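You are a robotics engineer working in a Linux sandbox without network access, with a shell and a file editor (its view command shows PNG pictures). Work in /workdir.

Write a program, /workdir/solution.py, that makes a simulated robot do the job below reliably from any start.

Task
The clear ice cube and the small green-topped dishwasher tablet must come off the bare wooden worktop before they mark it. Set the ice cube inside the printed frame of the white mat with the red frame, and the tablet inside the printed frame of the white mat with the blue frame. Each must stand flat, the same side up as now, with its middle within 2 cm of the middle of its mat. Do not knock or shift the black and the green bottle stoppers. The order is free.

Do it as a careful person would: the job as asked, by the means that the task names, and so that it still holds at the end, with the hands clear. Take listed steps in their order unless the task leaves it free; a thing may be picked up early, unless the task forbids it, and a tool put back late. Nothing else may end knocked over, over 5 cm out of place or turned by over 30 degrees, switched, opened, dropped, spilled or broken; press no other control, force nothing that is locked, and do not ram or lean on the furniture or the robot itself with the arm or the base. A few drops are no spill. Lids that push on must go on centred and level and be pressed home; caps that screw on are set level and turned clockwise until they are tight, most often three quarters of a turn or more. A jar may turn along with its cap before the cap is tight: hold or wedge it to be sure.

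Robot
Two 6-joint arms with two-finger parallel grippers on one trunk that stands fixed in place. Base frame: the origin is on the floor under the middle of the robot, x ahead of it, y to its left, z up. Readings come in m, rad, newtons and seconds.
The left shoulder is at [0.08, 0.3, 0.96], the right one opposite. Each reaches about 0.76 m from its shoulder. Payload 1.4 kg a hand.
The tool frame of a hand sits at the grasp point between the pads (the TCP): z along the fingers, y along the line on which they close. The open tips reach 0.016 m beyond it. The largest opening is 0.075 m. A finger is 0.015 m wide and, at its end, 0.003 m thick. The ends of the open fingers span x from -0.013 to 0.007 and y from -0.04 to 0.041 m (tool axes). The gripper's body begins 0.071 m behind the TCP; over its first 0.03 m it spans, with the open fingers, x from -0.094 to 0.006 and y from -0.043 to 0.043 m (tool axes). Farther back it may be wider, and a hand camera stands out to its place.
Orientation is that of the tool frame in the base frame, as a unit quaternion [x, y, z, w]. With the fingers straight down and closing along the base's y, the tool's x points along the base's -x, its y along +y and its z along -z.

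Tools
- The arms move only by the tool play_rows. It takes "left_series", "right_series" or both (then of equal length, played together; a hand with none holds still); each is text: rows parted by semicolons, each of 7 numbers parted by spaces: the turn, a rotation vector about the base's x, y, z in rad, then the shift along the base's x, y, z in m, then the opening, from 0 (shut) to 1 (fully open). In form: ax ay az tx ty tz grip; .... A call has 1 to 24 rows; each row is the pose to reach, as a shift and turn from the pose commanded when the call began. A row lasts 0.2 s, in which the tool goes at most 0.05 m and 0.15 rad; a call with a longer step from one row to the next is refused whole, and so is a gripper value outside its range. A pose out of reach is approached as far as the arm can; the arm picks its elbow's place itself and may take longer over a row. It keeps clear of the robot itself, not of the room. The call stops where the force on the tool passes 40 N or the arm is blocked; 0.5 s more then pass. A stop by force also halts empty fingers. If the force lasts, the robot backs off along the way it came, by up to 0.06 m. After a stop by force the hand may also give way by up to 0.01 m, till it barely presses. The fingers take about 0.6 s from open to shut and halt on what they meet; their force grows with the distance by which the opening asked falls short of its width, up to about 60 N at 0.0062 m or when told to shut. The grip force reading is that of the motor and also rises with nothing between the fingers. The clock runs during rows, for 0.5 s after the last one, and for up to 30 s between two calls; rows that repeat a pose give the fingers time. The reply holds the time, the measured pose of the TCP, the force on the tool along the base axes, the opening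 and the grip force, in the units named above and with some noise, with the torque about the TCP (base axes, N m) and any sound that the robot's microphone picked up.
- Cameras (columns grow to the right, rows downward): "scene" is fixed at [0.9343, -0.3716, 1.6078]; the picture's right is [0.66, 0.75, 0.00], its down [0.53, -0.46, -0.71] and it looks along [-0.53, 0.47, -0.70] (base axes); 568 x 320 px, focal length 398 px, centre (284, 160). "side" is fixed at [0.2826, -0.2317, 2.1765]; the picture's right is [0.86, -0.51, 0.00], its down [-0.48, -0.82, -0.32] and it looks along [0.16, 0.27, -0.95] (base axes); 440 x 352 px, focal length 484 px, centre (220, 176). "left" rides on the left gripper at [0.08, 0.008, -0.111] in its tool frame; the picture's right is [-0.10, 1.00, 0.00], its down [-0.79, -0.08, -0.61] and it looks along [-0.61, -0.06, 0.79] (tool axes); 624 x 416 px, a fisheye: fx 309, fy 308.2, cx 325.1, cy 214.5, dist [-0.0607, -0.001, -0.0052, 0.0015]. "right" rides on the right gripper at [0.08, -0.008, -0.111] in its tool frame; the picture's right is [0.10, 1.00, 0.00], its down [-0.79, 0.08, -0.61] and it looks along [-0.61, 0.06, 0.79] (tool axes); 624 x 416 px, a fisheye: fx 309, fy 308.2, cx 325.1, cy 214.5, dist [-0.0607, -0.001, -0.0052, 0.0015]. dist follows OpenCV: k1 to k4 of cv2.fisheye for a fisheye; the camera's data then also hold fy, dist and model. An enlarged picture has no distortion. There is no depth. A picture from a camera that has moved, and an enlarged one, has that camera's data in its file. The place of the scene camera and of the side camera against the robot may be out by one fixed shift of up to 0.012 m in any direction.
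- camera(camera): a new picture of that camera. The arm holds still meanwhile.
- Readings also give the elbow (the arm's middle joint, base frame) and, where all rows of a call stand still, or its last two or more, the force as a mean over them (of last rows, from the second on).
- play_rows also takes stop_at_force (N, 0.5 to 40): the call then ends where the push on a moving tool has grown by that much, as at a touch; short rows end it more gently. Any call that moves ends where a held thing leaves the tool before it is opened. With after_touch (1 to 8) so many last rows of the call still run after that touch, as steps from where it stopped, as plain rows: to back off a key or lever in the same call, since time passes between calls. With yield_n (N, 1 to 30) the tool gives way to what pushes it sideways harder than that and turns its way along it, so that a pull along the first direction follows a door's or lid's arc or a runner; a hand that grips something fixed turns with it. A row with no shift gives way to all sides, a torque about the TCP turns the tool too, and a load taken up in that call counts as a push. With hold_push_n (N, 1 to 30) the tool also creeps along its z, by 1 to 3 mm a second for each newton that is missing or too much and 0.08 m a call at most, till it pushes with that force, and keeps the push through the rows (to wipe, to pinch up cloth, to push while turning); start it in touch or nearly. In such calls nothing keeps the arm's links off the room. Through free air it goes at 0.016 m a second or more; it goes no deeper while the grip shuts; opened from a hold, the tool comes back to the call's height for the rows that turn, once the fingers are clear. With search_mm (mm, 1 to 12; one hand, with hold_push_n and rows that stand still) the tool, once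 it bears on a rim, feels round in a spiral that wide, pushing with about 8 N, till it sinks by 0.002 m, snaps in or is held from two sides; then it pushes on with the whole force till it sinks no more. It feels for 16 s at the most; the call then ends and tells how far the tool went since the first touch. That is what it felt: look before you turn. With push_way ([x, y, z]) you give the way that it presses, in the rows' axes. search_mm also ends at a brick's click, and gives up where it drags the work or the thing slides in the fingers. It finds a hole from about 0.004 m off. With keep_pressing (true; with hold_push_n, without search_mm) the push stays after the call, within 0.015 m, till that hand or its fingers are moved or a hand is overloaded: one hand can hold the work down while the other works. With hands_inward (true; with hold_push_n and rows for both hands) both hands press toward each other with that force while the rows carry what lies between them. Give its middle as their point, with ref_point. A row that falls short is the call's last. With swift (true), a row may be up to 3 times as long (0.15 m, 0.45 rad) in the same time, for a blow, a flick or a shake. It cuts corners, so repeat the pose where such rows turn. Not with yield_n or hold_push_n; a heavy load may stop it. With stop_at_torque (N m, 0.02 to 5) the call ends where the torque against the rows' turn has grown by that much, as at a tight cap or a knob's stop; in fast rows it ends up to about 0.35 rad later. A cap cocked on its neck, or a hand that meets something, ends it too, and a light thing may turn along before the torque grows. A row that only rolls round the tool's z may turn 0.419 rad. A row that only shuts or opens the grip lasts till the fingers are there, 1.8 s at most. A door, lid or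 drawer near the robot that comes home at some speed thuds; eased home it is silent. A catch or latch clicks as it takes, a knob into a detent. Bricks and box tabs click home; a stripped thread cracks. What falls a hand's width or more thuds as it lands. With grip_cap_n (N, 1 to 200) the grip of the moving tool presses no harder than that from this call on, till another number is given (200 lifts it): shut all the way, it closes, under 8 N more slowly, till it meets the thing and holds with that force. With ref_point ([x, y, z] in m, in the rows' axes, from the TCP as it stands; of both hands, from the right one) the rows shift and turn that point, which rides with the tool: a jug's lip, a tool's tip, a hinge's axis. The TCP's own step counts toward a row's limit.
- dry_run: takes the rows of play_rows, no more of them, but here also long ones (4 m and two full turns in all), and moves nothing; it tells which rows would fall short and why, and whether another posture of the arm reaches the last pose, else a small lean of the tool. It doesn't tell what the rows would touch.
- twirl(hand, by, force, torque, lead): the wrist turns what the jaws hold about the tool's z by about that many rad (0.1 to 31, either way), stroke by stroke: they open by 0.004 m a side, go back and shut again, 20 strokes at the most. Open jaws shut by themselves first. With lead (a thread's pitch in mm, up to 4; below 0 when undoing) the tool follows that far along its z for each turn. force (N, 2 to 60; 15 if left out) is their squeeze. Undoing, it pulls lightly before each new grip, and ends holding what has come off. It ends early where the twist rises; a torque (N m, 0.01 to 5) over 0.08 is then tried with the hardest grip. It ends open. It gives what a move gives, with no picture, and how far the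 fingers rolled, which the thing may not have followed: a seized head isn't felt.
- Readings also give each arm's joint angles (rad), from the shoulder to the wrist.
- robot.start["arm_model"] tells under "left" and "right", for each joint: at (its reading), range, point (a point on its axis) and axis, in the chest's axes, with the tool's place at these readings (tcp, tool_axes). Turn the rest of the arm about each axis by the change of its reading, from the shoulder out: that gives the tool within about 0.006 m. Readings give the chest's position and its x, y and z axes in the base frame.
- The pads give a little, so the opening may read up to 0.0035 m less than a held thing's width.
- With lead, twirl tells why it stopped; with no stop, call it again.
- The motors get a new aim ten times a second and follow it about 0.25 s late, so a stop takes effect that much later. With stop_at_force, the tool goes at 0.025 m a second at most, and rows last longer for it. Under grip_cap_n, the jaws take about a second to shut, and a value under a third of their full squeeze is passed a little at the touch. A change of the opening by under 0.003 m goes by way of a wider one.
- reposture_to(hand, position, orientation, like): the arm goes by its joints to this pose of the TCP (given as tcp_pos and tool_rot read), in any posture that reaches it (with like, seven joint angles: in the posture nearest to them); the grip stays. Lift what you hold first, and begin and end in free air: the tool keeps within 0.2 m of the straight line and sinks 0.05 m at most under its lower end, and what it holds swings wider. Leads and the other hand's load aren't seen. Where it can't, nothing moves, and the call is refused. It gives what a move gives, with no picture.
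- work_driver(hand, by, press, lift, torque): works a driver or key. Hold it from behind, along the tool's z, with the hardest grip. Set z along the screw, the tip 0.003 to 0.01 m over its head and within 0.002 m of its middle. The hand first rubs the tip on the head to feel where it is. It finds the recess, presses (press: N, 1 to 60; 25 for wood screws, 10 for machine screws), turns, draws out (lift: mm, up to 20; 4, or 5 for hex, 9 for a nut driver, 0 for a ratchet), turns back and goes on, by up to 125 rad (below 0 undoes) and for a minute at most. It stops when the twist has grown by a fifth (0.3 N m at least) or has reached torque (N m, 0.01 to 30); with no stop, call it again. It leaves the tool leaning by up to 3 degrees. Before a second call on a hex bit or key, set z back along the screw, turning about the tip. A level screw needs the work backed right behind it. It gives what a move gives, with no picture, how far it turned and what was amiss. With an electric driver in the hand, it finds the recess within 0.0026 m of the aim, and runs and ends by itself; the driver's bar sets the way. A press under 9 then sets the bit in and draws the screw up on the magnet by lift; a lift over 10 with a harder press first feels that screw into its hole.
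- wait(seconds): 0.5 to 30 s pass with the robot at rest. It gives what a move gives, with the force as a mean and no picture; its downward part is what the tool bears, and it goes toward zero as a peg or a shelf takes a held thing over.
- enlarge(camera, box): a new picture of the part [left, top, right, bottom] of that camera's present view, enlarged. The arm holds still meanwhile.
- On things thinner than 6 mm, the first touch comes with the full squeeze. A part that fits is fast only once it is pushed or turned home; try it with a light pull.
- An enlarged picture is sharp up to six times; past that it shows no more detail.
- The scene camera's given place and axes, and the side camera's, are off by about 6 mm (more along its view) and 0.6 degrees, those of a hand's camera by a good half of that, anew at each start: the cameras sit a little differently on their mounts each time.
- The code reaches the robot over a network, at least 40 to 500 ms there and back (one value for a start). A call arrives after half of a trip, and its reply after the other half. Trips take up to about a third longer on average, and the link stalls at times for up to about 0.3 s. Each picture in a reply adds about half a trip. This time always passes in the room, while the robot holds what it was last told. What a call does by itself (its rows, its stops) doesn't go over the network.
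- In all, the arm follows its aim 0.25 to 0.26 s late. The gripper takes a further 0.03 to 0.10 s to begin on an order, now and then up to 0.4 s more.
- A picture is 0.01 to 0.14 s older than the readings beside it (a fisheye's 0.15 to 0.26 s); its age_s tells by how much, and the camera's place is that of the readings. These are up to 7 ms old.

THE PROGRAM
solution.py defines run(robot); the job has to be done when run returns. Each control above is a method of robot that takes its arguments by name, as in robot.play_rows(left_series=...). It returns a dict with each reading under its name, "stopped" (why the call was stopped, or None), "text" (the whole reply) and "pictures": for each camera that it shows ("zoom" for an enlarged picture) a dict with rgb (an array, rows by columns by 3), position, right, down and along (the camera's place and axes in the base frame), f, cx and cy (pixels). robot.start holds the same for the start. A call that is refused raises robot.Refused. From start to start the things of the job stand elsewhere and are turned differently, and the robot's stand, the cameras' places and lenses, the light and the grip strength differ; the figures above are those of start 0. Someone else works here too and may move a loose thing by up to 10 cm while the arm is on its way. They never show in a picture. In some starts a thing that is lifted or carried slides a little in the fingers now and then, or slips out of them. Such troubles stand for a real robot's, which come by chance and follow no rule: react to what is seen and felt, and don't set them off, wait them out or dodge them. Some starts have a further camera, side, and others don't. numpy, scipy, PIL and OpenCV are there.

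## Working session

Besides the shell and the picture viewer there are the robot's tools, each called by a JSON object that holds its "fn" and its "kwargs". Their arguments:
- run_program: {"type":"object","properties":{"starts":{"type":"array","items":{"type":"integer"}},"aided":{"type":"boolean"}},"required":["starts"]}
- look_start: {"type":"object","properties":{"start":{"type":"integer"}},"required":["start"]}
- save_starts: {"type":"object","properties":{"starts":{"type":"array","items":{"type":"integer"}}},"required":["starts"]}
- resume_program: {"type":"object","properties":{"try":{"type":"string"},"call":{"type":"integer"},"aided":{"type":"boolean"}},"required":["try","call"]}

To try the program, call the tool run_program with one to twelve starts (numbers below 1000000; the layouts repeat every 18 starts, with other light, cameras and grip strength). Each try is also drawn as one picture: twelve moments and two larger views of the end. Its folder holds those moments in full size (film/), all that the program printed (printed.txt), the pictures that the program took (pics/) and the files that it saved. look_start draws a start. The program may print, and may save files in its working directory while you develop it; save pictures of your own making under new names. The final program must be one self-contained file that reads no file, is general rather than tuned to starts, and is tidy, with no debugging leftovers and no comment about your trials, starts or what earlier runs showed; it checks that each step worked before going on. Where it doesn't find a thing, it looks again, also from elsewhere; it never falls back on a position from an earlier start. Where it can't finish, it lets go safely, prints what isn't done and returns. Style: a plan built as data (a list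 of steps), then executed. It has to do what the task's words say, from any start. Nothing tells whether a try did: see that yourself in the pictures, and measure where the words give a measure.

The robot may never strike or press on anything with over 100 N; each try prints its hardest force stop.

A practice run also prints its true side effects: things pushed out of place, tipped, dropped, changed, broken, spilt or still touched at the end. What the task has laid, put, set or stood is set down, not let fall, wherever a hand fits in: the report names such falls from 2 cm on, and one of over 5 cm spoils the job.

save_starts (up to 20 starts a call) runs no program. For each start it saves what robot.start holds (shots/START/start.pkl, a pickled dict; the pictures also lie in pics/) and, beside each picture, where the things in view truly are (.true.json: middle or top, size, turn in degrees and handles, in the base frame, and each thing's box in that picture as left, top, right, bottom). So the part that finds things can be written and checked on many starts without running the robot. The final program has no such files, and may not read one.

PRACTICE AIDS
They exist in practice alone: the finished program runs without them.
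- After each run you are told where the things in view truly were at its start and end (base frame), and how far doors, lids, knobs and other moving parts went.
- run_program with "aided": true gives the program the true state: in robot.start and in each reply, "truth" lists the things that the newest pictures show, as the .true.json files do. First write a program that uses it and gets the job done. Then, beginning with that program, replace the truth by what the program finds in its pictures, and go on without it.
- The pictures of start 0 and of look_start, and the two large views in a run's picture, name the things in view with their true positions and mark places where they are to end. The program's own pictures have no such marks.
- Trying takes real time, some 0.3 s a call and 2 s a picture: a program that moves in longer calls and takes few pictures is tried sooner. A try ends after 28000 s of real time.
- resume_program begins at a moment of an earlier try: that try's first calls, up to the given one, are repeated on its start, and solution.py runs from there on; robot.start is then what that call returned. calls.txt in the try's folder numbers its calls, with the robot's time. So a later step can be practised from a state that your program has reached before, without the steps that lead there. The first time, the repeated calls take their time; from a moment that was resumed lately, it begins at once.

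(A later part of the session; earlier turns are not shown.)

```bash
cd /workdir; cat src/e_arm.py
```

```text
# ---------------------------------------------------------------- the arms

Pose = namedtuple("Pose", "tcp frame")
FULL_OPENING = 0.075
# How far each joint's friction lets it trail its command.
JOINT_PLAY = np.array([0.005, 0.015, 0.0, 0.011, 0.01, 0.008, 0.007])
# A nearly straight arm is hard to steer, so some reach is always kept in hand.
LEAST_REACH, SHORT_REACH = 0.003, 0.02
ERROR_PIVOT = np.array([0.0, 0.0, -0.12])
# A finger's far and near edges as the hand's camera sees them, in tool axes with y counted from its pad.
FINGER_BACK = np.array([(-0.004, 0, 0.014), (-0.014, 0, 0.002), (-0.025, 0, -0.013), (-0.034, 0, -0.032)])
FINGER_FRONT = np.array([(0.0065, 0.0022, 0.015), (0.0065, 0.0077, -0.012), (0.0065, 0.0155, -0.032),
                         (0.0065, 0.0225, -0.050)])
GRIPPER_BODY = grid([-0.094, 0.009], [-0.064, 0.064], [-0.1, -0.056]).reshape(-1, 3)
HAND_CAMERA, HAND_CAMERA_RADIUS = np.array([0.08, 0.0, -0.111]), 0.018


def tool_frame(heading, lean):
    """Axes of a hand whose fingers close level and lean out from straight down towards the heading."""
    heading, lean = np.broadcast_arrays(heading, lean)
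    out, cos, sin = towards(heading), np.cos(lean)[..., None], np.sin(lean)[..., None]
    return np.stack([-cos * out - sin * UP, np.cross(UP, out), sin * out - cos * UP], -1)


def heading_of(frame):
    return np.arctan2(-frame[..., 0, 1], frame[..., 1, 1])


def ahead_of(frame):
    """The level direction in which the fingers lean; it fades as they come to point straight down."""
    ahead = frame[..., 2] * [1, 1, 0]
    return ahead / np.maximum(np.linalg.norm(ahead, axis=-1, keepdims=True), 0.3)


def moved(pose, way):
    """The pose after a turn and a shift, both in the base frame."""
    return Pose(pose.tcp + way[3:], turn(way[:3]) @ pose.frame)


def way_between(start, end):
    return np.r_[Rotation.from_matrix(end.frame @ start.frame.T).as_rotvec(), end.tcp - start.tcp]


def in_base(pose, points):
    return pose.tcp[..., None, :] + points @ np.swapaxes(pose.frame, -1, -2)


def along_line(corners, count):
    shares = (np.arange(count)[:, None] + 0.5) / count
    return np.concatenate([a + shares * (b - a) for a, b in zip(corners, corners[1:])])


def on_fingers(points, opening):
    """The points of one finger on both fingers."""
    return [(points + [0, opening / 2, 0]) * [1, side, 1] for side in (1, -1)]


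def finger_edges(opening):
    parts = []
    for corners, outward in ((FINGER_BACK, -1), (FINGER_FRONT, 1)):
        for line, side in zip(on_fingers(corners, opening), (1, -1)):
            tangents = np.repeat(unit(np.diff(line, axis=0)), 5, 0)
            parts.append((along_line(line, 5), tangents, np.tile([0.0, side * outward, 0.0], (len(tangents), 1))))
    return Edges(*[np.concatenate(part) for part in zip(*parts)], "dark", 0.6, 0.0008)


class Arm:
    """One arm with its hand camera. Poses are true ones: the believed error of the readings is allowed for."""

    def __init__(self, robot, side, belief):
        self.robot, self.side, self.belief = robot, side, belief
        self.readings = robot.start
        self.opening = self.width
        self.load, self.command, self.lag = None, self.read_pose, np.zeros(len(JOINT_PLAY))
        belief.reset(side, np.zeros(6), [0.004, 0.004, 0.003, 2.5 * DEG, 3 * DEG, 2 * DEG])

        view, pose = View(robot.start["pictures"][side], side), self.read_pose
        self.camera_place, self.camera_axes = (view.eye - pose.tcp) @ pose.frame, view.axes @ pose.frame
        self.mount_error, self.mount_score = np.zeros(3), 0.45

        self.model = model = robot.start["arm_model"][side]
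        self.chest = chest = np.array(robot.start["chest position"])
        joints, roll_axis = np.array(model["point"]) + chest, np.array(model["axis"][6])
        wrist = joints[6] + roll_axis * ((joints[5] - joints[6]) @ roll_axis)
        self.base, self.shoulder = joints[0], (apart(joints[0], joints[1]), joints[1][2])
        self.links = np.linalg.norm(np.diff([joints[1], joints[3], joints[4], wrist], axis=0), axis=-1)
        self.wrist = np.array(model["tool_axes"]) @ (wrist - chest - model["tcp"])

    @property
    def read_pose(self):
        frame = Rotation.from_quat(self.readings[f"{self.side}_tool_rot"]).as_matrix()
        return Pose(np.array(self.readings[f"{self.side}_tcp_pos"]), frame)

    @property
    def width(self):
        return self.readings[f"{self.side}_gripper_width"]

    @property
    def error(self):
        """Shift and turn, in tool axes, from the pose that is read to the true one."""
        error = self.belief[self.side]
        spin = turn(error[3:])
        return error[:3] + ERROR_PIVOT - spin @ ERROR_PIVOT, spin

    @property
    def pose(self):
        (tcp, frame), (shift, spin) = self.read_pose, self.error
        return Pose(tcp + frame @ shift, frame @ spin)

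    @property
    def joint_play(self):
        """The turn and shift of the tool that the play of each joint amounts to."""
        axes, shift, tcp, columns = np.eye(3), self.chest, self.read_pose.tcp, []
        angles = np.subtract(self.readings[f"{self.side}_joint angles"], self.model["at"])
        for point, axis, angle in zip(self.model["point"], self.model["axis"], angles):
            point, axis = axes @ point + shift, axes @ axis
            columns.append(np.r_[axis, np.cross(axis, tcp - point)])
            spin = turn(angle * axis)
            axes, shift = spin @ axes, spin @ (shift - point) + point
        return np.transpose(columns) * JOINT_PLAY

    def as_read(self, pose):
        shift, spin = self.error
        frame = pose.frame @ spin.T
        return Pose(pose.tcp - frame @ shift, frame)

    def bearing(self, places):
        offset = np.asarray(places)[..., :2] - self.base[:2]
        return np.arctan2(offset[..., 1], offset[..., 0])

    def stretch(self, pose):
        """How much farther the arm could stretch at this pose, and whether its joints allow the pose."""
        tcp, frame = self.as_read(pose)
        upper, fore, hand = self.links
        wrist, fingers = tcp + frame @ self.wrist, frame[..., 2]
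        out = towards(self.bearing(wrist))
        pitch = np.arctan2(np.sum(fingers * out, -1), -fingers[..., 2])
        far = np.sum((wrist - self.base) * out, -1) - self.shoulder[0] - hand * np.sin(pitch)
        high = wrist[..., 2] + hand * np.cos(pitch) - self.shoulder[1]
        span = np.hypot(far, high)
        bend = np.arccos(np.clip((span ** 2 + fore ** 2 - upper ** 2) / (2 * span * fore), -1, 1))
        return upper + fore - span, (np.abs(np.arctan2(high, far) - bend + np.pi / 2 - pitch) < 1.72) & (span > 0.14)

    def spare_reach(self, pose):
        spare, allowed = self.stretch(pose)
        return np.where(allowed, spare, -1.0)

    def within_reach(self, pose, least=LEAST_REACH, most=np.inf):
        """The pose, shifted along the arm until the spare reach lies between the bounds."""
        for _ in range(3):
            spare = self.stretch(pose)[0][..., None]
            pose = Pose(pose.tcp + (spare - np.clip(spare, least, most)) * towards(self.bearing(pose.tcp)), pose.frame)
        return pose

    def play(self, rows, **options):
        """Plays rows of (turn, shift) from the pose now commanded, and notes how the joints trail it."""
        before, grip = self.read_pose, np.clip(self.opening / FULL_OPENING, 0, 1)
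        series = "; ".join(" ".join(f"{value:.5f}" for value in (*row, grip)) for row in rows)
        try:
            self.readings = self.robot.play_rows(**{f"{self.side}_series": series}, **options)
        except self.robot.Refused as refusal:
            raise Setback(f"a move of the {self.side} arm was refused: {refusal}") from refusal
        travel = np.linalg.norm(way_between(before, self.read_pose) * np.repeat([0.25, 1], 3))
        self.belief.loosen(self.side, [0.0004 + 0.004 * travel, 0.0008 + 0.012 * travel, 0.0004 + 0.004 * travel]
                           + [(0.08 + 1.2 * travel) * DEG] * 3)
        if self.readings["stopped"]:
            self.command, self.lag = self.read_pose, 0 * self.lag
            raise Setback(f"the {self.side} arm was stopped: {self.readings['stopped']}")

        fell_short = re.search(r"out of reach.*?row (\d+)", self.readings["text"])
        self.command = moved(self.command, rows[int(fell_short[1]) - 1 if fell_short else -1])
        play, noise = self.joint_play, np.diag([0.002] * 3 + [0.001] * 3) ** 2
        unexplained = way_between(self.read_pose, self.command) - play @ self.lag
        self.lag = np.clip(self.lag + play.T @ np.linalg.solve(play @ play.T + noise, unexplained), -1, 1)
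        if not fell_short:
            self.command = moved(self.read_pose, play @ self.lag)

    def way_to(self, pose):
        return way_between(self.read_pose, self.as_read(pose))

    def move(self, pose, pace=0.03):
        """Takes up the joints' play, then goes straight to the pose, easing in and out, by about `pace` a row."""
        pose = self.within_reach(pose)
        way, play = self.way_to(pose), self.joint_play
        steps = np.linalg.pinv(play) @ way
        ways = np.sign(steps) * (np.abs(steps) > 0.2)
        lag = self.lag + ways * np.maximum(0.65 - ways * self.lag, 0)
        take_up = way_between(self.command, moved(self.read_pose, play @ lag))
        for_joints = min(np.abs(steps * JOINT_PLAY).max() / 0.06, 6)
        count = int(np.ceil(max(np.linalg.norm(way[:3]) / 0.085, np.linalg.norm(way[3:]) / pace, for_joints, 1.5)))
        shares = 0.5 - 0.5 * np.cos(np.pi * np.r_[:count + 1, count] / count)
        rows = np.r_[np.zeros((1, 6)), [take_up / 2], take_up + np.outer(shares, way)]
        for first in range(0, len(rows) - 1, 24):
            self.play(rows[first + 1:first + 25] - rows[first])
        if np.linalg.norm(self.way_to(pose)[3:]) > 0.035:
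            raise Setback(f"the {self.side} arm did not get where it was sent")

    def settle(self, pose, tolerance, pace=0.012, tries=4):
        """Goes to the pose, and makes up for what the soft joints leave short. Returns the miss.

        A nearly straight arm keeps its elbow still if that brings it close enough.
        """
        pose = self.within_reach(pose)
        for tries_left in range(tries, -1, -1):
            spare, aim = self.spare_reach(self.pose), pose
            if spare < SHORT_REACH and abs(self.spare_reach(pose) - spare) < 0.003:
                aim = self.within_reach(pose, spare, spare)
            angle, miss = np.linalg.norm(self.way_to(aim).reshape(2, 3), axis=-1)
            if not tries_left or (miss < tolerance and angle < 2.5 * DEG):
                return miss
            self.move(aim, pace)

    def set_opening(self, opening, **options):
        """Works the fingers with the joints at ease, so that the hand doesn't creep meanwhile."""
        ease = way_between(self.command, self.read_pose)
        self.play([ease / 2, ease])
        self.opening = opening
        self.play(np.zeros((4, 6)), **options)

    def view(self, picture):
        """A picture of the hand's camera, with the gripper masked out."""
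        view = View(picture, self.side)
        frame = view.axes.T @ self.camera_axes
        pose = Pose(view.eye - frame @ self.camera_place, frame)
        if view.fisheye is not None and self.load is None and self.mount_score < 0.7:
            self.check_mount(view, pose)
        view.eye = view.given_eye = view.eye + frame @ self.mount_error
        view.pivot, view.frame = pose.tcp + frame @ ERROR_PIVOT, frame
        for finger in on_fingers(np.stack([FINGER_BACK, FINGER_FRONT], 1), self.width):
            for part in np.r_[finger[:-1], finger[1:]].reshape(2, -1, 2, 3).swapaxes(0, 1):
                view.hide(in_base(pose, (part.reshape(-1, 1, 3) + box_corners((0.002, 0.002), -0.002, 0.002)).reshape(-1, 3)))
        view.hide(in_base(pose, GRIPPER_BODY))
        self.belief.aim(view)
        return view

    def check_mount(self, view, pose):
        """Finds how the camera sits on its mount from where it shows the fingers."""
        edges = finger_edges(self.width)
        edges = edges._replace(points=in_base(pose, edges.points), tangents=edges.tangents @ pose.frame.T,
                               outward=edges.outward @ pose.frame.T)
        best = np.zeros(3)
        for step, slack in ((0.0012, 1.6), (0.0002, 0.6)):
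            steps = np.arange(-8, 9) * step
            errors = best + grid(steps, steps, 1.6 * steps).reshape(-1, 3) @ view.axes
            scores = match(view, [edges], -errors, slack, 0.85)
            best = errors[scores.argmax()]
        if scores.max() > self.mount_score:
            self.mount_error, self.mount_score = best @ pose.frame, scores.max()
```

```bash
cd /workdir; cat src/f_eyes.py src/z_dev.py; cat digest.py look.py
```

```text
# ---------------------------------------------------------------- looking

# Bands on a held thing's near face, from its foot up, that are rich (+) or poor (-) in lines or in green.
FACE_BANDS = {ICE: [(0.001, 0.007, 1.0), (-0.005, -0.001, -0.7), (0.010, 0.016, -0.3)],
              TABLET: [(0.011, 0.015, 1.0), (0.002, 0.009, -1.0)]}


class Eyes:
    """Takes pictures and keeps the belief up to date with them."""

    def __init__(self, robot, belief, arms):
        self.robot, self.belief, self.arms = robot, belief, arms
        self.fixed = [camera for camera in ("scene", "side") if camera in robot.start["pictures"]]
        for camera in self.fixed:
            belief.reset(camera, np.zeros(6), [0.009, 0.009, 0.012] + [0.7 * DEG] * 3)
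        self.mistakes = []

    def view(self, camera, box=None):
        if box is None:
            picture = self.robot.camera(camera=camera)["pictures"][camera]
        else:
            picture = self.robot.enlarge(camera=camera, box=[int(edge) for edge in box])["pictures"]["zoom"]
        if camera in self.arms:
            return self.arms[camera].view(picture)
        view = View(picture, camera)
        self.belief.aim(view)
        return view

    @staticmethod
    def boxes(view, points, radius):
        """Middles and half sizes of the parts of a view that show so much round each point."""
        half = np.clip(radius * view.pixels_per_metre(points) / view.size[1], 1 / 12, 0.35)[..., None] * view.size
        return np.clip(view.project(points), half, view.size - half), half

    def close_up(self, view, point, radius):
        middle, half = self.boxes(view, point, radius)
        return self.view(view.camera, [*(middle - half), *(middle + half)])

    def close_ups(self, view, middle, radius):
        """Enlarged pictures that cover a circle on the worktop, the likeliest parts first."""
        steps = np.linspace(-radius, radius, 41)
        points = on_worktop(grid(middle[0] + steps, middle[1] + steps).reshape(-1, 2), 0.016)
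        distances = np.linalg.norm(points[:, :2] - middle[:2], axis=-1)
        pixels = view.project(points)
        wanted = view.shows(pixels) & (distances < radius) & (points[:, 0] > NEAREST_WORKTOP)
        wanted &= view.eye[2] - WORKTOP_Z > 0.4 * np.linalg.norm(points - view.eye, axis=-1)
        points, pixels, chance = points[wanted], pixels[wanted], np.exp(-distances[wanted] / (0.3 * radius))
        middles, halves = self.boxes(view, points, 0.1)
        margins = 0.03 * view.pixels_per_metre(points)[:, None]
        covers = (np.abs(middles[:, None] - pixels) < halves[:, None] - margins).all(-1)
        enough = 0.01 * chance.sum()
        while len(points) and (covers @ chance).max() > enough:
            best = (covers @ chance).argmax()
            chance = chance * ~covers[best]
            yield self.close_up(view, points[best], 0.1)

    def views_of(self, cameras, middle, radius):
        for camera in cameras:
            view = self.view(camera)
            yield view
            yield from self.close_ups(view, middle, radius)

    def is_free(self, name, pose):
        """Whether a match may be this thing: it isn't another one, nor one that proved wrong before."""
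        others = [other for other in self.belief.known if other != name and (other in MATS) == (name in MATS)]
        taken = [self.belief[other] for other in others] + [place for other, place in self.mistakes if other == name]
        return all(apart(place, pose) > 0.026 for place in taken)

    def take_in(self, name, view, score, pose):
        self.belief.aim(view)
        self.belief.place(name, pose, 0.05)
        self.belief.fuse(view, name, pose, 0.0)
        self.belief.loosen(name, (1.1 - score) * np.array([0.008, 0.008, 5 * DEG]))

    def find(self, names, views, middle, radius, lenience=0.12):
        """Searches the views, in turn, for things within a circle. Returns the names of those found."""
        matches, found = {name: [] for name in KINDS if name in names}, set()

        def accept(name, margin):
            for score, pose, view in sorted(matches[name], key=lambda entry: -entry[0]):
                if name not in found and score > KINDS[name].sure + margin and self.is_free(name, pose):
                    self.take_in(name, view, score, pose)
                    found.add(name)

        for view in views:
            for name in [name for name in matches if name not in found]:
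                if view.pixels_per_metre(on_worktop(middle)) > KINDS[name].resolution:
                    matches[name] += [(*entry, view) for entry in search(view, name, middle, radius)]
                    accept(name, max(-lenience, 0))
            if len(found) == len(matches):
                break
        for name in matches:
            accept(name, -lenience)
        return found

    def survey(self, cameras):
        """Searches the whole worktop for the things whose place is not known."""
        belief = self.belief
        if set(MATS) - belief.known:
            self.find(set(MATS) - belief.known, map(self.view, cameras), WORKTOP_MIDDLE, 0.62)
        if SOUGHT - belief.known:
            middle = np.mean([belief[mat][:2] for mat in MATS if mat in belief.known] or [WORKTOP_MIDDLE], 0)
            self.find(SOUGHT - belief.known, self.views_of(cameras, middle, 0.5), middle, 0.55)

    def find_on_mats(self, name, view):
        """Searches the mats near a small thing's last place, where its surroundings don't give it away."""
        belief = self.belief
        for mat in [mat for mat in MATS if mat in belief.known and apart(belief[mat], belief[name]) < 0.15]:
            if name in MAT_OF and belief.in_view(view, mat):
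                near = self.close_up(view, on_worktop(belief[mat], 0.016), 0.08).over(MAT_THICKNESS)
                score, pose = search_round(near, name, belief[mat], 0.056)
                if score > KINDS[name].sure:
                    self.take_in(name, near, score, pose)
                    return True
        return False

    def slide(self, arm, view):
        """How far the load has slid down in the fingers, from the bands on its near face."""
        load, pose = arm.load, arm.pose
        foot, across = load.foot(pose), pose.frame[:, 1]
        if load.name == ICE:
            view = self.close_up(view, foot, 0.05)
        slides, heights = np.arange(-0.004, 0.028, 0.0005), np.arange(-0.04, 0.025, 0.0005)
        face = foot - load.depth * towards(heading_of(pose.frame))
        pixels = view.project(face + grid(heights, np.linspace(-0.0115, 0.0115, 24)) @ [UP, across])
        if load.name == ICE:
            profile = np.quantile(view.line_strength(pixels, unit(pixels[1:2] - pixels[:1])), 0.2, axis=1)
            lift = (foot[2] - WORKTOP_Z) * UP
            shifts = lift + grid(np.arange(-2, 3) * 0.0007, -slides).reshape(-1, 2) @ [across, UP]
            scores = 2 * match(view, outline(ICE, load.pose(pose), view.eye - lift), shifts, 0.6, 0.45).reshape(5, -1).max(0)
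        else:
            profile, scores = np.median(view.sample(view.green, pixels), axis=1), 0.0
        for low, high, weight in FACE_BANDS[load.name]:
            scores += weight * np.interp(np.linspace(low, high, 12) - slides[:, None], heights, profile).mean(1)
        return slides[scores.argmax()]

    def look(self, arm, needed=(), view=None):
        """Updates the things in the hand's view; those that aren't in their place are sought nearby.

        Returns the names of the things that were seen; the needed ones are sought with all cameras.
        """
        belief, view = self.belief, view or self.view(arm.side)
        seen, missed = set(), set()
        for name in [name for name in KINDS if name in belief.known]:
            own_view, middle = view, on_worktop(belief[name], 0.016)
            if name == ICE:
                if apart(middle, view.eye) > 0.25 or not view.shows(view.project(middle)):
                    continue
                own_view = self.close_up(view, middle, 0.04 + 2 * belief.doubt(view, ICE))
            if arm.load:
                own_view.hide(in_base(arm.pose, arm.load.corners))
            if belief.in_view(own_view, name):
                (seen if belief.track(own_view, name) else missed).add(name)
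        belief.aim(view)
        for name in [name for name in KINDS if name in (missed | set(needed)) - seen - set(STOPPERS)]:
            place = belief[name]
            views = chain([view], self.close_ups(view, place, 0.13) if name == ICE else [])
            if self.find({name}, views, place, 0.13, 0.12 if name in needed else 0.0):
                seen.add(name)
            elif name in needed and self.find_on_mats(name, view):
                seen.add(name)
            elif name in needed:
                self.find({name}, self.views_of(self.fixed, place, 0.13), place, 0.13)
        moved = [name for name in STOPPERS if name in missed]
        for name in moved + [name for name in STOPPERS if name not in belief.known][:1]:
            self.find({name}, [view], belief[name] if name in moved else arm.pose.tcp, 0.15, -0.15)
        return seen


# ================================================================ development wrapper
import pickle as _pickle, copy as _copy, time as _time, traceback as _tb
_LOG = open("dev.txt", "w"); _LOOKS = []
def _p(*a):
    print(*a, file=_LOG); _LOG.flush()
def _f(v, k=1e3, d=1): return "[" + " ".join(f"{x*k:.{d}f}" for x in np.ravel(v)) + "]"
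def _wrap(cls, name, after=None, before=None):
    old = getattr(cls, name)
    def new(self, *a, **k):
        if before: before(self, *a, **k)
        r = old(self, *a, **k)
        if after: after(self, r, *a, **k)
        return r
    new.__name__ = name
    setattr(cls, name, new)
class _Robot:
    def __init__(s, robot, side):
        s.r = robot; s.start = dict(robot.start); s.Refused = robot.Refused; s.truth = robot.start.get("truth"); s.calls = []; s.t = 0
        if not side: s.start["pictures"] = {k: v for k, v in robot.start["pictures"].items() if k != "side"}
    def __getattr__(s, n):
        def call(**k):
            r = getattr(s.r, n)(**k); s.calls.append((n, k, r)); s.truth = r.get("truth") or s.truth; s.t = r.get("time", s.t)
            return r
        return call
def _err(b, name):
    tr = [t for t in (_R.truth or []) if t["name"].split()[-1] == name.replace("stopper ", "stopper\n").split("\n")[0].split()[-1]]
    if not tr: return _f(b[name][:2], 1e3, 0) + f"{b[name][2]/DEG:.0f}"
    t = min(tr, key=lambda t: apart(t["centre"], b[name])); per = KINDS[name].period
    return _f(b[name][:2] - t["centre"][:2]) + (f"{wrap(b[name][2]-t['yaw']*DEG, per)/DEG:.0f}" if per else "")
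_old_fuse = Belief.fuse
def _fuse(self, view, name, seen, least):
    ok = _old_fuse(self, view, name, seen, least)
    sc = match(view, outline(name, self[name], view.eye), np.zeros((1, 3)), 0.6, 0.45)[0]
    _LOOKS.append((len(_R.calls) - 1, view.camera, name, ok, self[name], view.eye.copy(), view.axes.copy(), view.size.copy(), view.focal.copy()))
    _BUF.append(f"{name[:4]+name[-1]}{'' if ok else '!REJ'}{'*' if least == 0 else ''} {sc:.2f} {_err(self, name)}")
    return ok
Belief.fuse = _fuse; _BUF = []
def _flush(tag):
    _p(f"    {tag} #{len(_R.calls)}: " + "; ".join(_BUF)); _BUF.clear()
_wrap(Belief, "track", after=lambda s, r, view, name: r or _BUF.append(f"{name[:5]} MISSED"))
_wrap(Eyes, "look", after=lambda s, r, arm, *a: _flush(f"look e={_f(s.belief[arm.side][:3])}{_f(s.belief[arm.side][3:], 1/DEG)}"),
      before=lambda s, arm, *a: _STATES.append((len(_R.calls), _copy.deepcopy(s.belief), arm.side, arm.readings, arm.load, arm.mount_error, arm.mount_score, a[:1])))
_STATES = []
def _truth(name):
    tr = [t for t in (_R.truth or []) if t["name"].split()[-1] == name.split()[-1]]
    return tr[0] if tr else None
def _slide(s, r, arm, view):
    t = _truth(arm.load.name); foot = arm.load.foot(arm.pose); x = ""
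    if t:
        d = np.array(t["centre"]) - foot - KINDS[arm.load.name].height / 2 * UP
        x = f" true {_f(-d[2])} ah {_f(d @ towards(heading_of(arm.pose.frame)))} tilt {t.get('tilt')} z {(t['centre'][2]-WORKTOP_Z-KINDS[arm.load.name].height/2)*1e3:.0f}"
    _p(f"    slide #{len(_R.calls)} {None if r is None else _f(r)} was {arm.load.slide*1e3:.0f} lift {(foot[2]-WORKTOP_Z)*1e3:.0f}{x} f{arm.readings[arm.side+'_gripper_force']}")
_wrap(Eyes, "slide", after=_slide)
_wrap(Eyes, "survey", after=lambda s, r, *a: _flush("survey"))
_wrap(Arm, "check_mount", after=lambda s, r, *a: _p(f"    mount {_f(s.mount_error)} {s.mount_score:.2f}"))
_wrap(Arm, "move", after=lambda s, r, pose, *a, **k: _p(f"      t{_R.t:.0f} move->{_f(pose.tcp - [0, 0, WORKTOP_Z], 1e3, 0)} miss {_f(s.way_to(pose)[3:])}{_f(s.way_to(pose)[:3], 1/DEG)} F{_f(s.readings[s.side+'_ft_force'], 1, 0)} w{s.width*1e3:.1f} r{s.spare_reach(s.pose)*1e3:.0f} {s.readings['stopped'] or ''}{'SHORT' if 'out of reach' in s.readings['text'] else ''}"))
_wrap(Arm, "set_opening", after=lambda s, r, *a, **k: _p(f"      grip w{s.width*1e3:.1f} f{s.readings[s.side+'_gripper_force']} z{(s.pose.tcp[2]-WORKTOP_Z)*1e3:.1f} F{_f(s.readings[s.side+'_ft_force'], 1, 0)}"))
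for _n in [n for n, v in vars(Job).items() if callable(v) and not n.startswith("_") and n in ("approach", "pick_up", "carry", "set_down", "inspect", "put_aside", "park", "survey", "draw_mat", "return_mat", "look_out", "review", "size_up", "draw_in", "push_back")]:
    _wrap(Job, _n, before=lambda s, *a, _n=_n, **k: _p(f"{_n} {[getattr(x, 'side', x if isinstance(x, str) else '') for x in a]}" + (f" cost {s.choice.cost:.2f} lean {s.choice.grip.lean/DEG:.0f} h {s.choice.grip.height*1e3:.0f} ah {s.choice.grip.ahead*1e3:.0f} tw {s.choice.twist/DEG:.0f} op {s.choice.opening*1e3:.0f}" if _n == "pick_up" else "")))
_old_init = Setback.__init__
def _sb(self, *a): _old_init(self, *a); _p("SETBACK", *a)
Setback.__init__ = _sb
_run = run
def run(robot):
    global _R
    _R = _Robot(robot, side=_SIDE(robot)); t = _time.process_time()
    try:
        _run(_R)
    except Exception:
        _p(_tb.format_exc()); raise
    finally:
        _p(f"END t={_R.t} calls={len(_R.calls)} cpu={_time.process_time()-t:.0f}")
        plain = lambda b: (b.slots, b.mean, b.spread, b.known)
        _pickle.dump(dict(start=_R.start, calls=_R.calls, looks=_LOOKS, states=[(s[0], plain(s[1]), s[2], s[3], s[4] and [tuple(x) if isinstance(x, tuple) else x for x in s[4]], *s[5:]) for s in _STATES]), open("log.pkl", "wb"))
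def _SIDE(robot):
    return int(round(robot.start["pictures"]["scene"]["f"] * 10)) % 2 == 0
import sys,glob,re,numpy as np
for d in sorted(sum([glob.glob(f'runs/{a}*') for a in sys.argv[1:]],[])):
    T=open(d+'/dev.txt').read().split('\n'); out=[]; cur=''
    for l in T:
        if l.startswith('pick_up'): out.append('\n   '+re.sub(r"[\[\]',]",'',l[8:]))
        elif l.startswith(('SETBACK','size_up','put_aside','END','Traceback','draw','return')): out.append('\n   '+l if l.startswith('END') else '<'+l[:70]+'>')
        elif 'slide #' in l:
            m=re.search(r'\[(.*?)\] was (\S+) lift (\S+)(?: true \[(.*?)\] ah \[(.*?)\] tilt (\S+) z (\S+))?',l)
            out.append(f'{float(m[1]):.0f}/{float(m[4]):.0f}@{m[7]}'+(f't{m[6]}' if m[6] not in('None',) and float(m[6])>3 else '') if m[4] else f'{float(m[1]):.0f}')
        elif 'grip w' in l: out.append('G'+re.search(r'z(\S+)',l)[1])
        elif 'SHORT' in l: out.append('SHORT')
    miss=np.array([[float(x) for x in m.split()] for m in re.findall(r'miss \[(.*?)\]','\n'.join(T))])
    print(d,'moves',len(miss),'maxmiss',np.abs(miss).max(0) if len(miss) else '',' '.join(out))
"""python3 look.py RUN call [call...]: pictures of these calls (1-based as in dev.txt #n; takes the pictures of the look ending there)"""
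import sys,pickle,glob
from sol import *
import sol
from mont import mont
def load(run):
    d=sorted(glob.glob(f'runs/{run}*'))[-1]; return pickle.load(open(d+'/log.pkl','rb'))
def restore(L,st):
    class R: pass
    r=R(); r.start=L['start']; j=Job(r); b=j.belief
    b.slots,b.mean,b.spread,b.known=st[1][0],st[1][1].copy(),st[1][2].copy(),set(st[1][3])
    arm=j.arms[st[2]]; arm.readings=st[3]; arm.mount_error,arm.mount_score=st[5],st[6]
    if st[4]: arm.load=Load(st[4][0],Grip(*st[4][1]),*(list(st[4][2:])+[0.0])[:5])
    return j,arm,r
def draw(L,i,marks=True):
    n,k,r=L['calls'][i]; p=list(r['pictures'].values())[0]; cam=k['camera']
    im=p['rgb'][:,:,::-1].copy()
    sts=[s for s in L['states'] if s[0]<=i]
    if cam in('left','right') and sts and marks:
        j,arm,_=restore(L,sts[-1]); v=arm.view(p)
        cs,_=cv2.findContours(v.hidden,cv2.RETR_LIST,cv2.CHAIN_APPROX_NONE); cv2.drawContours(im,cs,-1,(0,140,255),1)
        for name in j.belief.known:
            for e in outline(name,j.belief[name],v.eye):
                for q in np.clip(v.project(e.points),-9999,9999): cv2.circle(im,(int(q[0]),int(q[1])),1,(255,0,255),-1)
    v=View(p,cam)
    for l in L['looks'] if marks else ():
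        if l[1]==cam and i<=l[0]<=i+12 and abs(l[8][0]-v.focal[0])<1e-3 and np.linalg.norm(l[5]-v.eye)<0.04 and not any(c[0]=='play_rows' for c in L['calls'][i:l[0]]):
            v2=View(p,cam); v2.eye,v2.axes=l[5],l[6]
            for e in outline(l[2],l[4],v2.eye):
                for q in np.clip(v2.project(e.points),-9999,9999): cv2.circle(im,(int(q[0]),int(q[1])),1,(255,255,0) if l[3] else (0,0,255),-1)
    cv2.putText(im,f'{i+1} {cam}',(5,15),0,0.5,(0,255,255),1)
    return im
if __name__=='__main__':
    L=load(sys.argv[1]); ims=[]
    for a in sys.argv[2:]:
        ims.append(draw(L,abs(int(a))-1,int(a)>0))
    mont(ims,'v/a.png',min(len(ims),3 if len(ims)>4 else 2),*((520,347) if len(ims)>4 else (624,416)))
```

```bash
cd /workdir; python digest.py runs/014_start3 2>&1 | cut -c1-260 | head -120; cat runs/014_start3/printed.txt | head -40; ls runs/014_start3; ls runs
```

```text
Setback: the tablet is not where it was.
Setback: the red-framed mat doesn't follow the fingertip.
Setback: the ice cube has slid to the fingertips.
Setback: the left arm was stopped: stopped in row 9 (left hand): the held thing left the tool; the commanded pose is now the measured one.
Setback: the ice cube has slid to the fingertips.
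Setback: the ice cube has slid to the fingertips.
Setback: the ice cube has slid to the fingertips.
Setback: the ice cube is not where it was.
Setback: the ice cube has slid to the fingertips.
Setback: the ice cube has slid to the fingertips.
Setback: the ice cube has slid to the fingertips.
Setback: the ice cube is not where it was.
Setback: the ice cube has slid to the fingertips.
Setback: the ice cube has slid to the fingertips.
Setback: the ice cube has slid to the fingertips.
Setback: no fingertip can slide the red-framed mat.
Setback: the ice cube has slid to the fingertips.
Setback: no fingertip can slide the red-framed mat.
Setback: no fingertip can slide the red-framed mat.
Setback: no fingertip can slide the red-framed mat.
The ice cube stands on the red-framed mat.
The tablet stands on the blue-framed mat.
calls.txt
dev.txt
film
film.png
log.pkl
pics
printed.txt
solution.py
002_start0
003_start3
004_start3
006_start0
006_start1
006_start2
006_start3
006_start4
006_start5
006_start6
006_start7
006_start8
007_start18
007_start19
007_start20
007_start21
007_start22
007_start23
007_start24
007_start25
007_start26
007_start27
007_start28
007_start29
008_start0
008_start1
009_start1
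010_start1
010_start4
010_start7
011_start1
011_start4
011_start7
012_start0
012_start10
012_start2
012_start4
012_start5
012_start6
012_start8
012_start9
013_start10
013_start11
013_start12
013_start13
013_start14
013_start15
013_start16
013_start17
014_start3
```

```bash
cd /workdir; grep -n "" runs/014_start3/dev.txt | sed -n '1,400p' | cut -c1-220 | awk 'NR>=60 && NR<=190'
```

```text
60:inspect ['left', 'tablet', '']
61:      t96 move->[621 -61 57] miss [1.1 -1.5 3.2][-0.3 -0.2 -0.1] F[-5 2 -3] w53.0 r3 
62:      t98 move->[606 -51 90] miss [1.2 0.3 5.4][-0.3 -0.6 0.1] F[8 -4 0] w53.0 r4 
63:    look e=[5.5 3.0 0.2][-0.9 0.5 2.6] #68: tablt 0.91 [-0.6 6.9]-1; bluet 0.88 [-1.1 6.1]-0; stop1 0.91 [1.8 5.3]; stop2 0.78 [-0.6 4.6]
64:draw_in ['ice cube']
65:size_up ['ice cube']
66:      t101 move->[569 197 110] miss [-5.2 1.6 -6.7][-0.0 0.7 -0.6] F[5 -2 0] w74.4 r61 
67:    look e=[4.3 2.8 -1.1][-0.9 0.1 2.4] #71: tablt 0.90 [-0.8 5.3]-1; red-t 0.71 [-1.7 7.1]0; bluet 0.75 [-1.7 6.2]0; stop1 0.86 [0.5 6.0]; ice e 0.94 [-3.5 7.5]1
68:draw_in ['red-framed mat']
69:size_up ['red-framed mat']
70:      t105 move->[786 254 110] miss [132.9 -9.3 -4.3][0.1 -0.0 0.2] F[-6 -1 -2] w74.4 r2 
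71:    look e=[3.7 3.1 -1.0][-0.8 0.1 2.2] #74: red-t 0.84 [-3.0 7.3]0; stop1 0.88 [-0.2 6.2]; ice e 0.88 [-3.5 7.5]1
72:      t110 move->[762 257 129] miss [2.0 -2.9 -2.9][0.7 0.5 0.7] F[-3 0 1] w74.4 r22 
73:    look e=[-0.4 4.0 2.6][-0.6 -0.7 2.3] #76: red-t 0.99 [-0.1 3.5]-0
74:      t113 move->[789 253 74] miss [-1.1 -0.8 -3.1][0.0 0.4 -0.1] F[-10 -1 -0] w74.4 r11 
75:    look e=[-0.4 4.6 2.5][-0.6 -0.7 2.2] #78: red-t 0.99 [-0.0 3.5]-0
76:      t116 move->[798 252 54] miss [1.4 -0.2 -2.0][0.0 0.3 0.1] F[-10 0 -0] w74.4 r8 
77:    look e=[-0.4 5.0 2.6][-0.6 -0.7 2.2] #80: red-t 0.99 [-0.0 3.6]-0
78:      t119 move->[803 252 28] miss [-0.8 -0.2 -15.2][0.1 2.0 -0.1] F[-5 0 2] w74.3 r1 
79:      t122 move->[764 256 43] miss [-4.3 -0.2 0.8][-0.1 0.4 0.2] F[8 -1 -1] w74.4 r37 
80:      t124 move->[768 256 71] miss [0.8 -0.9 6.7][0.0 -1.0 0.0] F[-1 -1 -3] w74.4 r32 
81:    look e=[-0.4 5.7 2.6][-0.6 -0.7 2.2] #84: red-t 0.99 [0.2 6.7]-0
82:      t126 move->[778 255 74] miss [2.4 -0.3 -4.6][0.1 0.0 -0.1] F[-7 -0 -0] w74.4 r23 
83:      t128 move->[778 255 74] miss [1.5 0.2 0.9][-0.0 -0.4 0.1] F[-11 0 -1] w74.4 r23 
84:    look e=[-1.5 4.6 2.6][-0.6 -0.7 2.3] #87: red-t 0.99 [0.3 5.1]-0
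85:      t130 move->[787 254 54] miss [-1.0 -1.6 -0.4][-0.0 -0.0 -0.5] F[-4 -0 2] w74.4 r18 
86:    look e=[-1.8 4.6 2.5][-0.6 -0.6 2.3] #89: red-t 0.99 [0.5 4.5]-0
87:      t132 move->[791 253 28] miss [-2.8 0.0 -15.2][0.0 1.8 0.0] F[-9 0 1] w74.3 r10 
88:      t136 move->[755 257 43] miss [-3.0 -0.1 0.9][-0.0 0.4 0.2] F[8 -1 -0] w74.3 r47 
89:      t138 move->[758 257 71] miss [1.4 -0.5 9.3][0.1 -1.6 -0.1] F[9 -0 -2] w74.4 r43 
90:    look e=[-1.8 5.6 2.5][-0.7 -0.6 2.3] #93: red-t 0.99 [0.4 8.1]0
91:      t140 move->[763 256 74] miss [2.7 0.9 -0.8][0.0 -0.4 0.0] F[1 -0 -1] w74.4 r38 
92:    look e=[-2.2 4.4 2.8][-0.6 -0.6 2.3] #95: red-t 0.99 [0.5 7.1]-0
93:      t142 move->[772 255 54] miss [2.2 -0.7 3.0][0.1 -1.0 -0.1] F[-7 -0 1] w74.4 r34 
94:    look e=[-2.7 4.2 2.6][-0.6 -0.6 2.3] #97: red-t 0.99 [0.7 6.0]-0
95:      t145 move->[777 254 28] miss [-3.8 -0.7 -15.4][0.1 2.2 -0.1] F[-8 0 2] w74.3 r25 
96:      t148 move->[741 259 44] miss [-3.8 0.1 1.0][-0.2 0.5 -0.1] F[8 -0 0] w74.3 r61 
97:      t150 move->[745 259 71] miss [0.3 -0.9 3.8][0.1 -0.6 0.2] F[1 -1 -2] w74.4 r55 
98:    look e=[-2.8 5.2 2.5][-0.6 -0.6 2.3] #101: red-t 0.99 [0.5 8.6]-1
99:      t152 move->[751 257 74] miss [1.2 -0.7 -2.5][0.3 -0.0 -0.0] F[-8 0 -1] w74.4 r49 
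100:    look e=[-3.6 3.9 2.7][-0.6 -0.5 2.4] #103: red-t 0.99 [0.8 6.3]-1
101:      t155 move->[760 255 54] miss [-0.1 -1.3 -0.3][0.1 -0.5 0.0] F[-5 1 1] w74.4 r43 
102:    look e=[-3.8 4.2 2.7][-0.6 -0.5 2.3] #105: red-t 0.99 [1.0 5.9]-1
103:      t158 move->[765 254 28] miss [-2.4 0.8 -15.3][-0.1 2.1 -0.2] F[-8 2 2] w74.3 r38 
104:      t161 move->[728 259 44] miss [-3.8 -0.2 1.2][0.1 0.4 -0.1] F[6 -0 -0] w74.3 r74 
105:      t163 move->[732 259 70] miss [1.1 -0.6 6.4][-0.2 -0.9 -0.0] F[-0 -0 -1] w74.4 r69 
106:    look e=[-3.8 4.9 2.6][-0.6 -0.5 2.4] #109: red-t 0.99 [0.2 9.3]-1
107:      t165 move->[736 258 74] miss [2.4 -0.3 1.5][0.0 -0.6 -0.1] F[-12 0 -1] w74.4 r64 
108:    look e=[-4.3 4.3 2.7][-0.6 -0.5 2.4] #111: red-t 0.99 [0.6 7.6]-1
109:      t167 move->[745 256 54] miss [0.2 -0.6 -0.4][0.1 -0.4 -0.1] F[-7 1 -1] w74.4 r58 
110:    look e=[-4.5 3.8 2.6][-0.6 -0.5 2.4] #113: red-t 0.99 [0.7 7.0]-1
111:      t170 move->[750 256 28] miss [-3.2 -0.8 -15.3][0.2 2.1 -0.1] F[-7 -0 2] w74.3 r52 
112:      t173 move->[714 264 43] miss [-3.5 0.9 1.3][-0.2 0.6 0.1] F[6 -1 1] w74.3 r88 
113:      t175 move->[717 263 70] miss [2.2 -1.4 8.5][-0.0 -1.2 0.1] F[-1 0 -2] w74.4 r83 
114:    look e=[-4.5 4.5 2.5][-0.6 -0.4 2.4] #117: red-t 0.99 [1.1 9.5]-0
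115:SETBACK the red-framed mat doesn't follow the fingertip
116:approach ['left', 'ice cube', '']
117:      t179 move->[705 265 90] miss [0.7 -0.9 1.1][0.2 -0.3 -0.2] F[6 0 -1] w74.4 r85 
118:      t184 move->[565 199 116] miss [-1.5 2.1 -2.9][0.3 -0.3 0.2] F[5 -0 1] w74.4 r126 
119:    look e=[1.0 4.3 0.8][-0.7 0.4 2.3] #121: tablt 0.92 [1.5 2.1]-1; red-t 0.74 [0.3 4.1]-1; bluet 0.49 [-0.3 3.0]-0; stop1 0.69 [1.3 1.8]; ice e 0.97 [-0.0 5.0]0
120:pick_up ['left', 'ice cube', ''] cost 5.01 lean 58 h 31 ah 17 tw 270 op 58
121:      t189 move->[583 195 75] miss [0.9 -1.0 0.7][-0.9 0.1 -0.5] F[-0 1 2] w62.5 r134 
122:    look e=[1.2 4.5 0.7][-0.7 0.4 2.3] #124: tablt 0.92 [1.2 2.1]-1; stop1 0.54 [1.4 1.6]; ice e 0.72 [-0.1 5.0]0
123:      t192 move->[600 191 37] miss [2.5 -2.1 6.3][-0.2 -0.7 -0.2] F[-3 0 0] w57.9 r137 
124:      t194 move->[600 191 37] miss [0.7 1.9 1.7][0.1 -0.5 0.3] F[-2 1 0] w57.9 r134 
125:    look e=[0.9 4.0 0.3][-0.7 0.4 2.3] #128: ice e 0.83 [0.0 5.0]0
126:      t196 move->[603 190 31] miss [0.9 -1.3 0.9][-0.3 -0.3 0.1] F[-0 0 2] w57.9 r134 
127:      grip w31.4 f15.9 z28.8 F[4 -2 2]
128:      t202 move->[594 192 45] miss [2.0 -0.2 6.6][-0.3 -1.0 -0.1] F[5 -1 -0] w31.4 r136 
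129:      t204 move->[594 192 45] miss [1.3 -1.2 -1.6][-0.1 0.2 -0.1] F[3 -1 -1] w31.4 r137 
130:carry ['left', 'ice cube', '']
131:    slide #135 [-0.5] was 0 lift 18 true [0.6] ah [1.9] tilt 0 z 17 f15.6
132:    look e=[0.9 4.0 0.3][-0.7 0.4 2.3] #135: 
133:      t206 move->[623 205 47] miss [2.9 1.9 -0.5][-0.1 0.0 0.4] F[-4 0 -1] w31.4 r113 
134:    slide #138 [0.0] was 0 lift 18 true [0.5] ah [2.1] tilt 0 z 18 f15.5
135:    look e=[0.9 4.0 0.3][-0.7 0.4 2.3] #138: 
136:      t210 move->[650 214 47] miss [-0.1 -2.1 -0.1][-0.1 -0.1 -0.6] F[-5 -0 -1] w31.4 r87 
137:    slide #141 [0.0] was 0 lift 18 true [0.1] ah [1.8] tilt 0 z 18 f16.2
138:    look e=[0.9 4.0 0.3][-0.7 0.4 2.3] #141: 
139:      t212 move->[680 227 47] miss [-0.5 -0.2 -0.3][-0.2 -0.0 -0.4] F[-0 1 0] w31.4 r61 
140:    slide #144 [-0.5] was 0 lift 18 true [1.3] ah [1.2] tilt 0 z 17 f15.9
141:    look e=[0.9 4.0 0.3][-0.7 0.4 2.3] #144: 
142:      t215 move->[710 238 47] miss [-1.4 -0.6 0.2][-0.2 -0.2 -0.5] F[8 -0 2] w31.4 r33 
143:    slide #147 [17.0] was 0 lift 18 true [0.8] ah [1.9] tilt 0 z 17 f15.6
144:SETBACK the ice cube has slid to the fingertips
145:put_aside ['left']
146:      t218 move->[711 238 35] miss [-0.0 -2.3 3.9][0.0 -0.3 -0.1] F[-9 0 -1] w31.4 r38 
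147:      grip w58.7 f0.1 z32.1 F[-3 0 -2]
148:      t223 move->[701 241 72] miss [-3.5 -0.3 2.2][0.0 0.0 0.2] F[-0 -0 -2] w58.7 r31 
149:      t224 move->[695 242 90] miss [0.4 -0.2 -3.8][0.1 0.5 -0.1] F[9 -2 1] w58.7 r32 
150:    look e=[2.2 2.3 0.1][-0.5 0.6 2.3] #154: red-t 0.59 [0.4 3.9]-1; stop1 0.90 [1.9 1.3]; ice e 0.81 [-0.9 6.5]0
151:approach ['left', 'ice cube', '']
152:      t228 move->[674 241 118] miss [-1.5 -0.6 -4.7][0.1 0.3 -0.0] F[7 2 2] w75.1 r36 
153:    look e=[2.2 4.7 0.3][-0.6 0.4 2.2] #157: red-t 0.67 [0.0 3.5]-0; stop1 0.88 [2.0 1.2]; ice e 0.75 [-1.1 5.9]0
154:pick_up ['left', 'ice cube', ''] cost 5.48 lean 58 h 31 ah 17 tw 270 op 58
155:      t232 move->[692 239 77] miss [0.9 0.4 -2.4][-0.2 0.4 -0.1] F[-3 0 -0] w58.3 r41 
156:    look e=[1.8 5.2 -0.1][-0.6 0.4 2.2] #160: red-t 0.56 [0.6 4.0]-0; stop1 0.84 [2.3 1.2]; ice e 0.85 [-1.4 6.1]-0
157:      t234 move->[709 238 39] miss [1.9 -1.0 1.6][-0.1 -0.1 -0.2] F[-7 2 -1] w58.3 r40 
158:    look e=[1.8 5.2 -0.1][-0.6 0.4 2.2] #164: ice e!REJ 0.09 [-1.4 6.1]-0; ice c MISSED
159:      t237 move->[712 238 33] miss [-1.6 -0.8 -3.7][-0.0 0.5 -0.0] F[-1 -0 0] w58.3 r37 
160:      t239 move->[712 238 33] miss [-1.1 2.0 1.0][0.2 -0.1 0.3] F[-1 -0 1] w58.3 r37 
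161:      t241 move->[712 238 33] miss [-1.6 -1.3 0.0][-0.2 0.1 -0.1] F[2 -1 0] w58.3 r37 
162:      grip w31.6 f15.6 z30.6 F[-7 0 0]
163:      t247 move->[706 240 47] miss [0.8 -0.4 7.6][-0.2 -0.9 -0.2] F[-5 -0 -2] w31.6 r39 
164:      t249 move->[706 240 47] miss [0.7 1.2 3.3][0.1 -0.5 0.2] F[3 -0 -2] w31.6 r39 
165:carry ['left', 'ice cube', '']
166:    slide #173 [11.0] was 0 lift 15 true [0.7] ah [2.9] tilt 1 z 14 f15.7
167:    look e=[1.8 5.2 -0.1][-0.6 0.4 2.2] #173: 
168:      t251 move->[705 239 58] miss [-0.3 -0.5 -0.1][-0.1 0.0 -0.0] F[2 -1 -2] w31.6 r35 
169:SETBACK the left arm was stopped: stopped in row 9 (left hand): the held thing left the tool; the commanded pose is now the measured one
170:put_aside ['left']
171:SETBACK the ice cube slipped out of the fingers
172:      grip w57.7 f0.1 z68.1 F[-1 1 -0]
173:      t259 move->[729 249 90] miss [-0.2 0.2 9.0][-0.1 -1.1 -0.0] F[-1 0 -2] w57.7 r6 
174:    look e=[2.3 4.4 0.7][-0.4 0.6 2.3] #180: red-t 0.71 [0.6 4.3]-0; stop1 0.92 [2.7 0.7]; stop2 0.74 [0.3 -0.2]; ice e 0.61 [0.2 7.8]1
175:approach ['left', 'ice cube', '']
176:      t266 move->[671 242 118] miss [0.1 -0.7 -0.5][0.1 0.1 0.2] F[8 -0 2] w74.6 r41 
177:    look e=[2.2 5.6 0.5][-0.4 0.4 2.3] #183: red-t 0.66 [0.5 4.5]-0; stop1 0.85 [2.7 0.6]; ice e 0.81 [-0.2 6.4]3
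178:pick_up ['left', 'ice cube', ''] cost 5.42 lean 58 h 31 ah 17 tw 270 op 58
179:      t269 move->[689 238 77] miss [2.5 0.0 -1.3][0.2 -0.0 0.1] F[-3 2 1] w58.2 r44 
180:    look e=[1.7 6.1 -0.0][-0.4 0.4 2.3] #186: red-t 0.66 [0.6 4.5]-0; stop1 0.84 [3.0 0.5]; ice e 0.71 [-0.3 6.6]3
181:      t272 move->[706 237 39] miss [0.1 -2.8 2.7][-0.3 -0.4 -0.6] F[-7 1 -0] w58.2 r40 
182:    look e=[1.9 4.5 -0.0][-0.4 0.3 2.3] #189: ice e 0.02 [-0.3 7.0]2
183:      t275 move->[709 238 33] miss [-1.0 -0.7 -1.4][0.1 0.3 -0.3] F[-5 -0 0] w58.2 r40 
184:      grip w31.6 f15.6 z34.6 F[2 -1 2]
185:      t282 move->[702 239 51] miss [2.5 -0.8 10.3][-0.3 -1.8 0.0] F[9 -1 1] w31.6 r40 
186:      t283 move->[702 239 51] miss [3.0 -1.3 5.8][0.1 -0.7 -0.0] F[-8 1 -3] w31.6 r44 
187:carry ['left', 'ice cube', '']
188:    slide #196 [8.5] was 0 lift 12 true [0.2] ah [1.8] tilt 91 z 12 f15.6
189:    look e=[1.9 4.5 -0.0][-0.4 0.3 2.3] #196: 
190:      t286 move->[699 241 59] miss [3.2 0.5 5.4][-0.5 -1.0 0.1] F[-9 1 -4] w31.6 r42 
```

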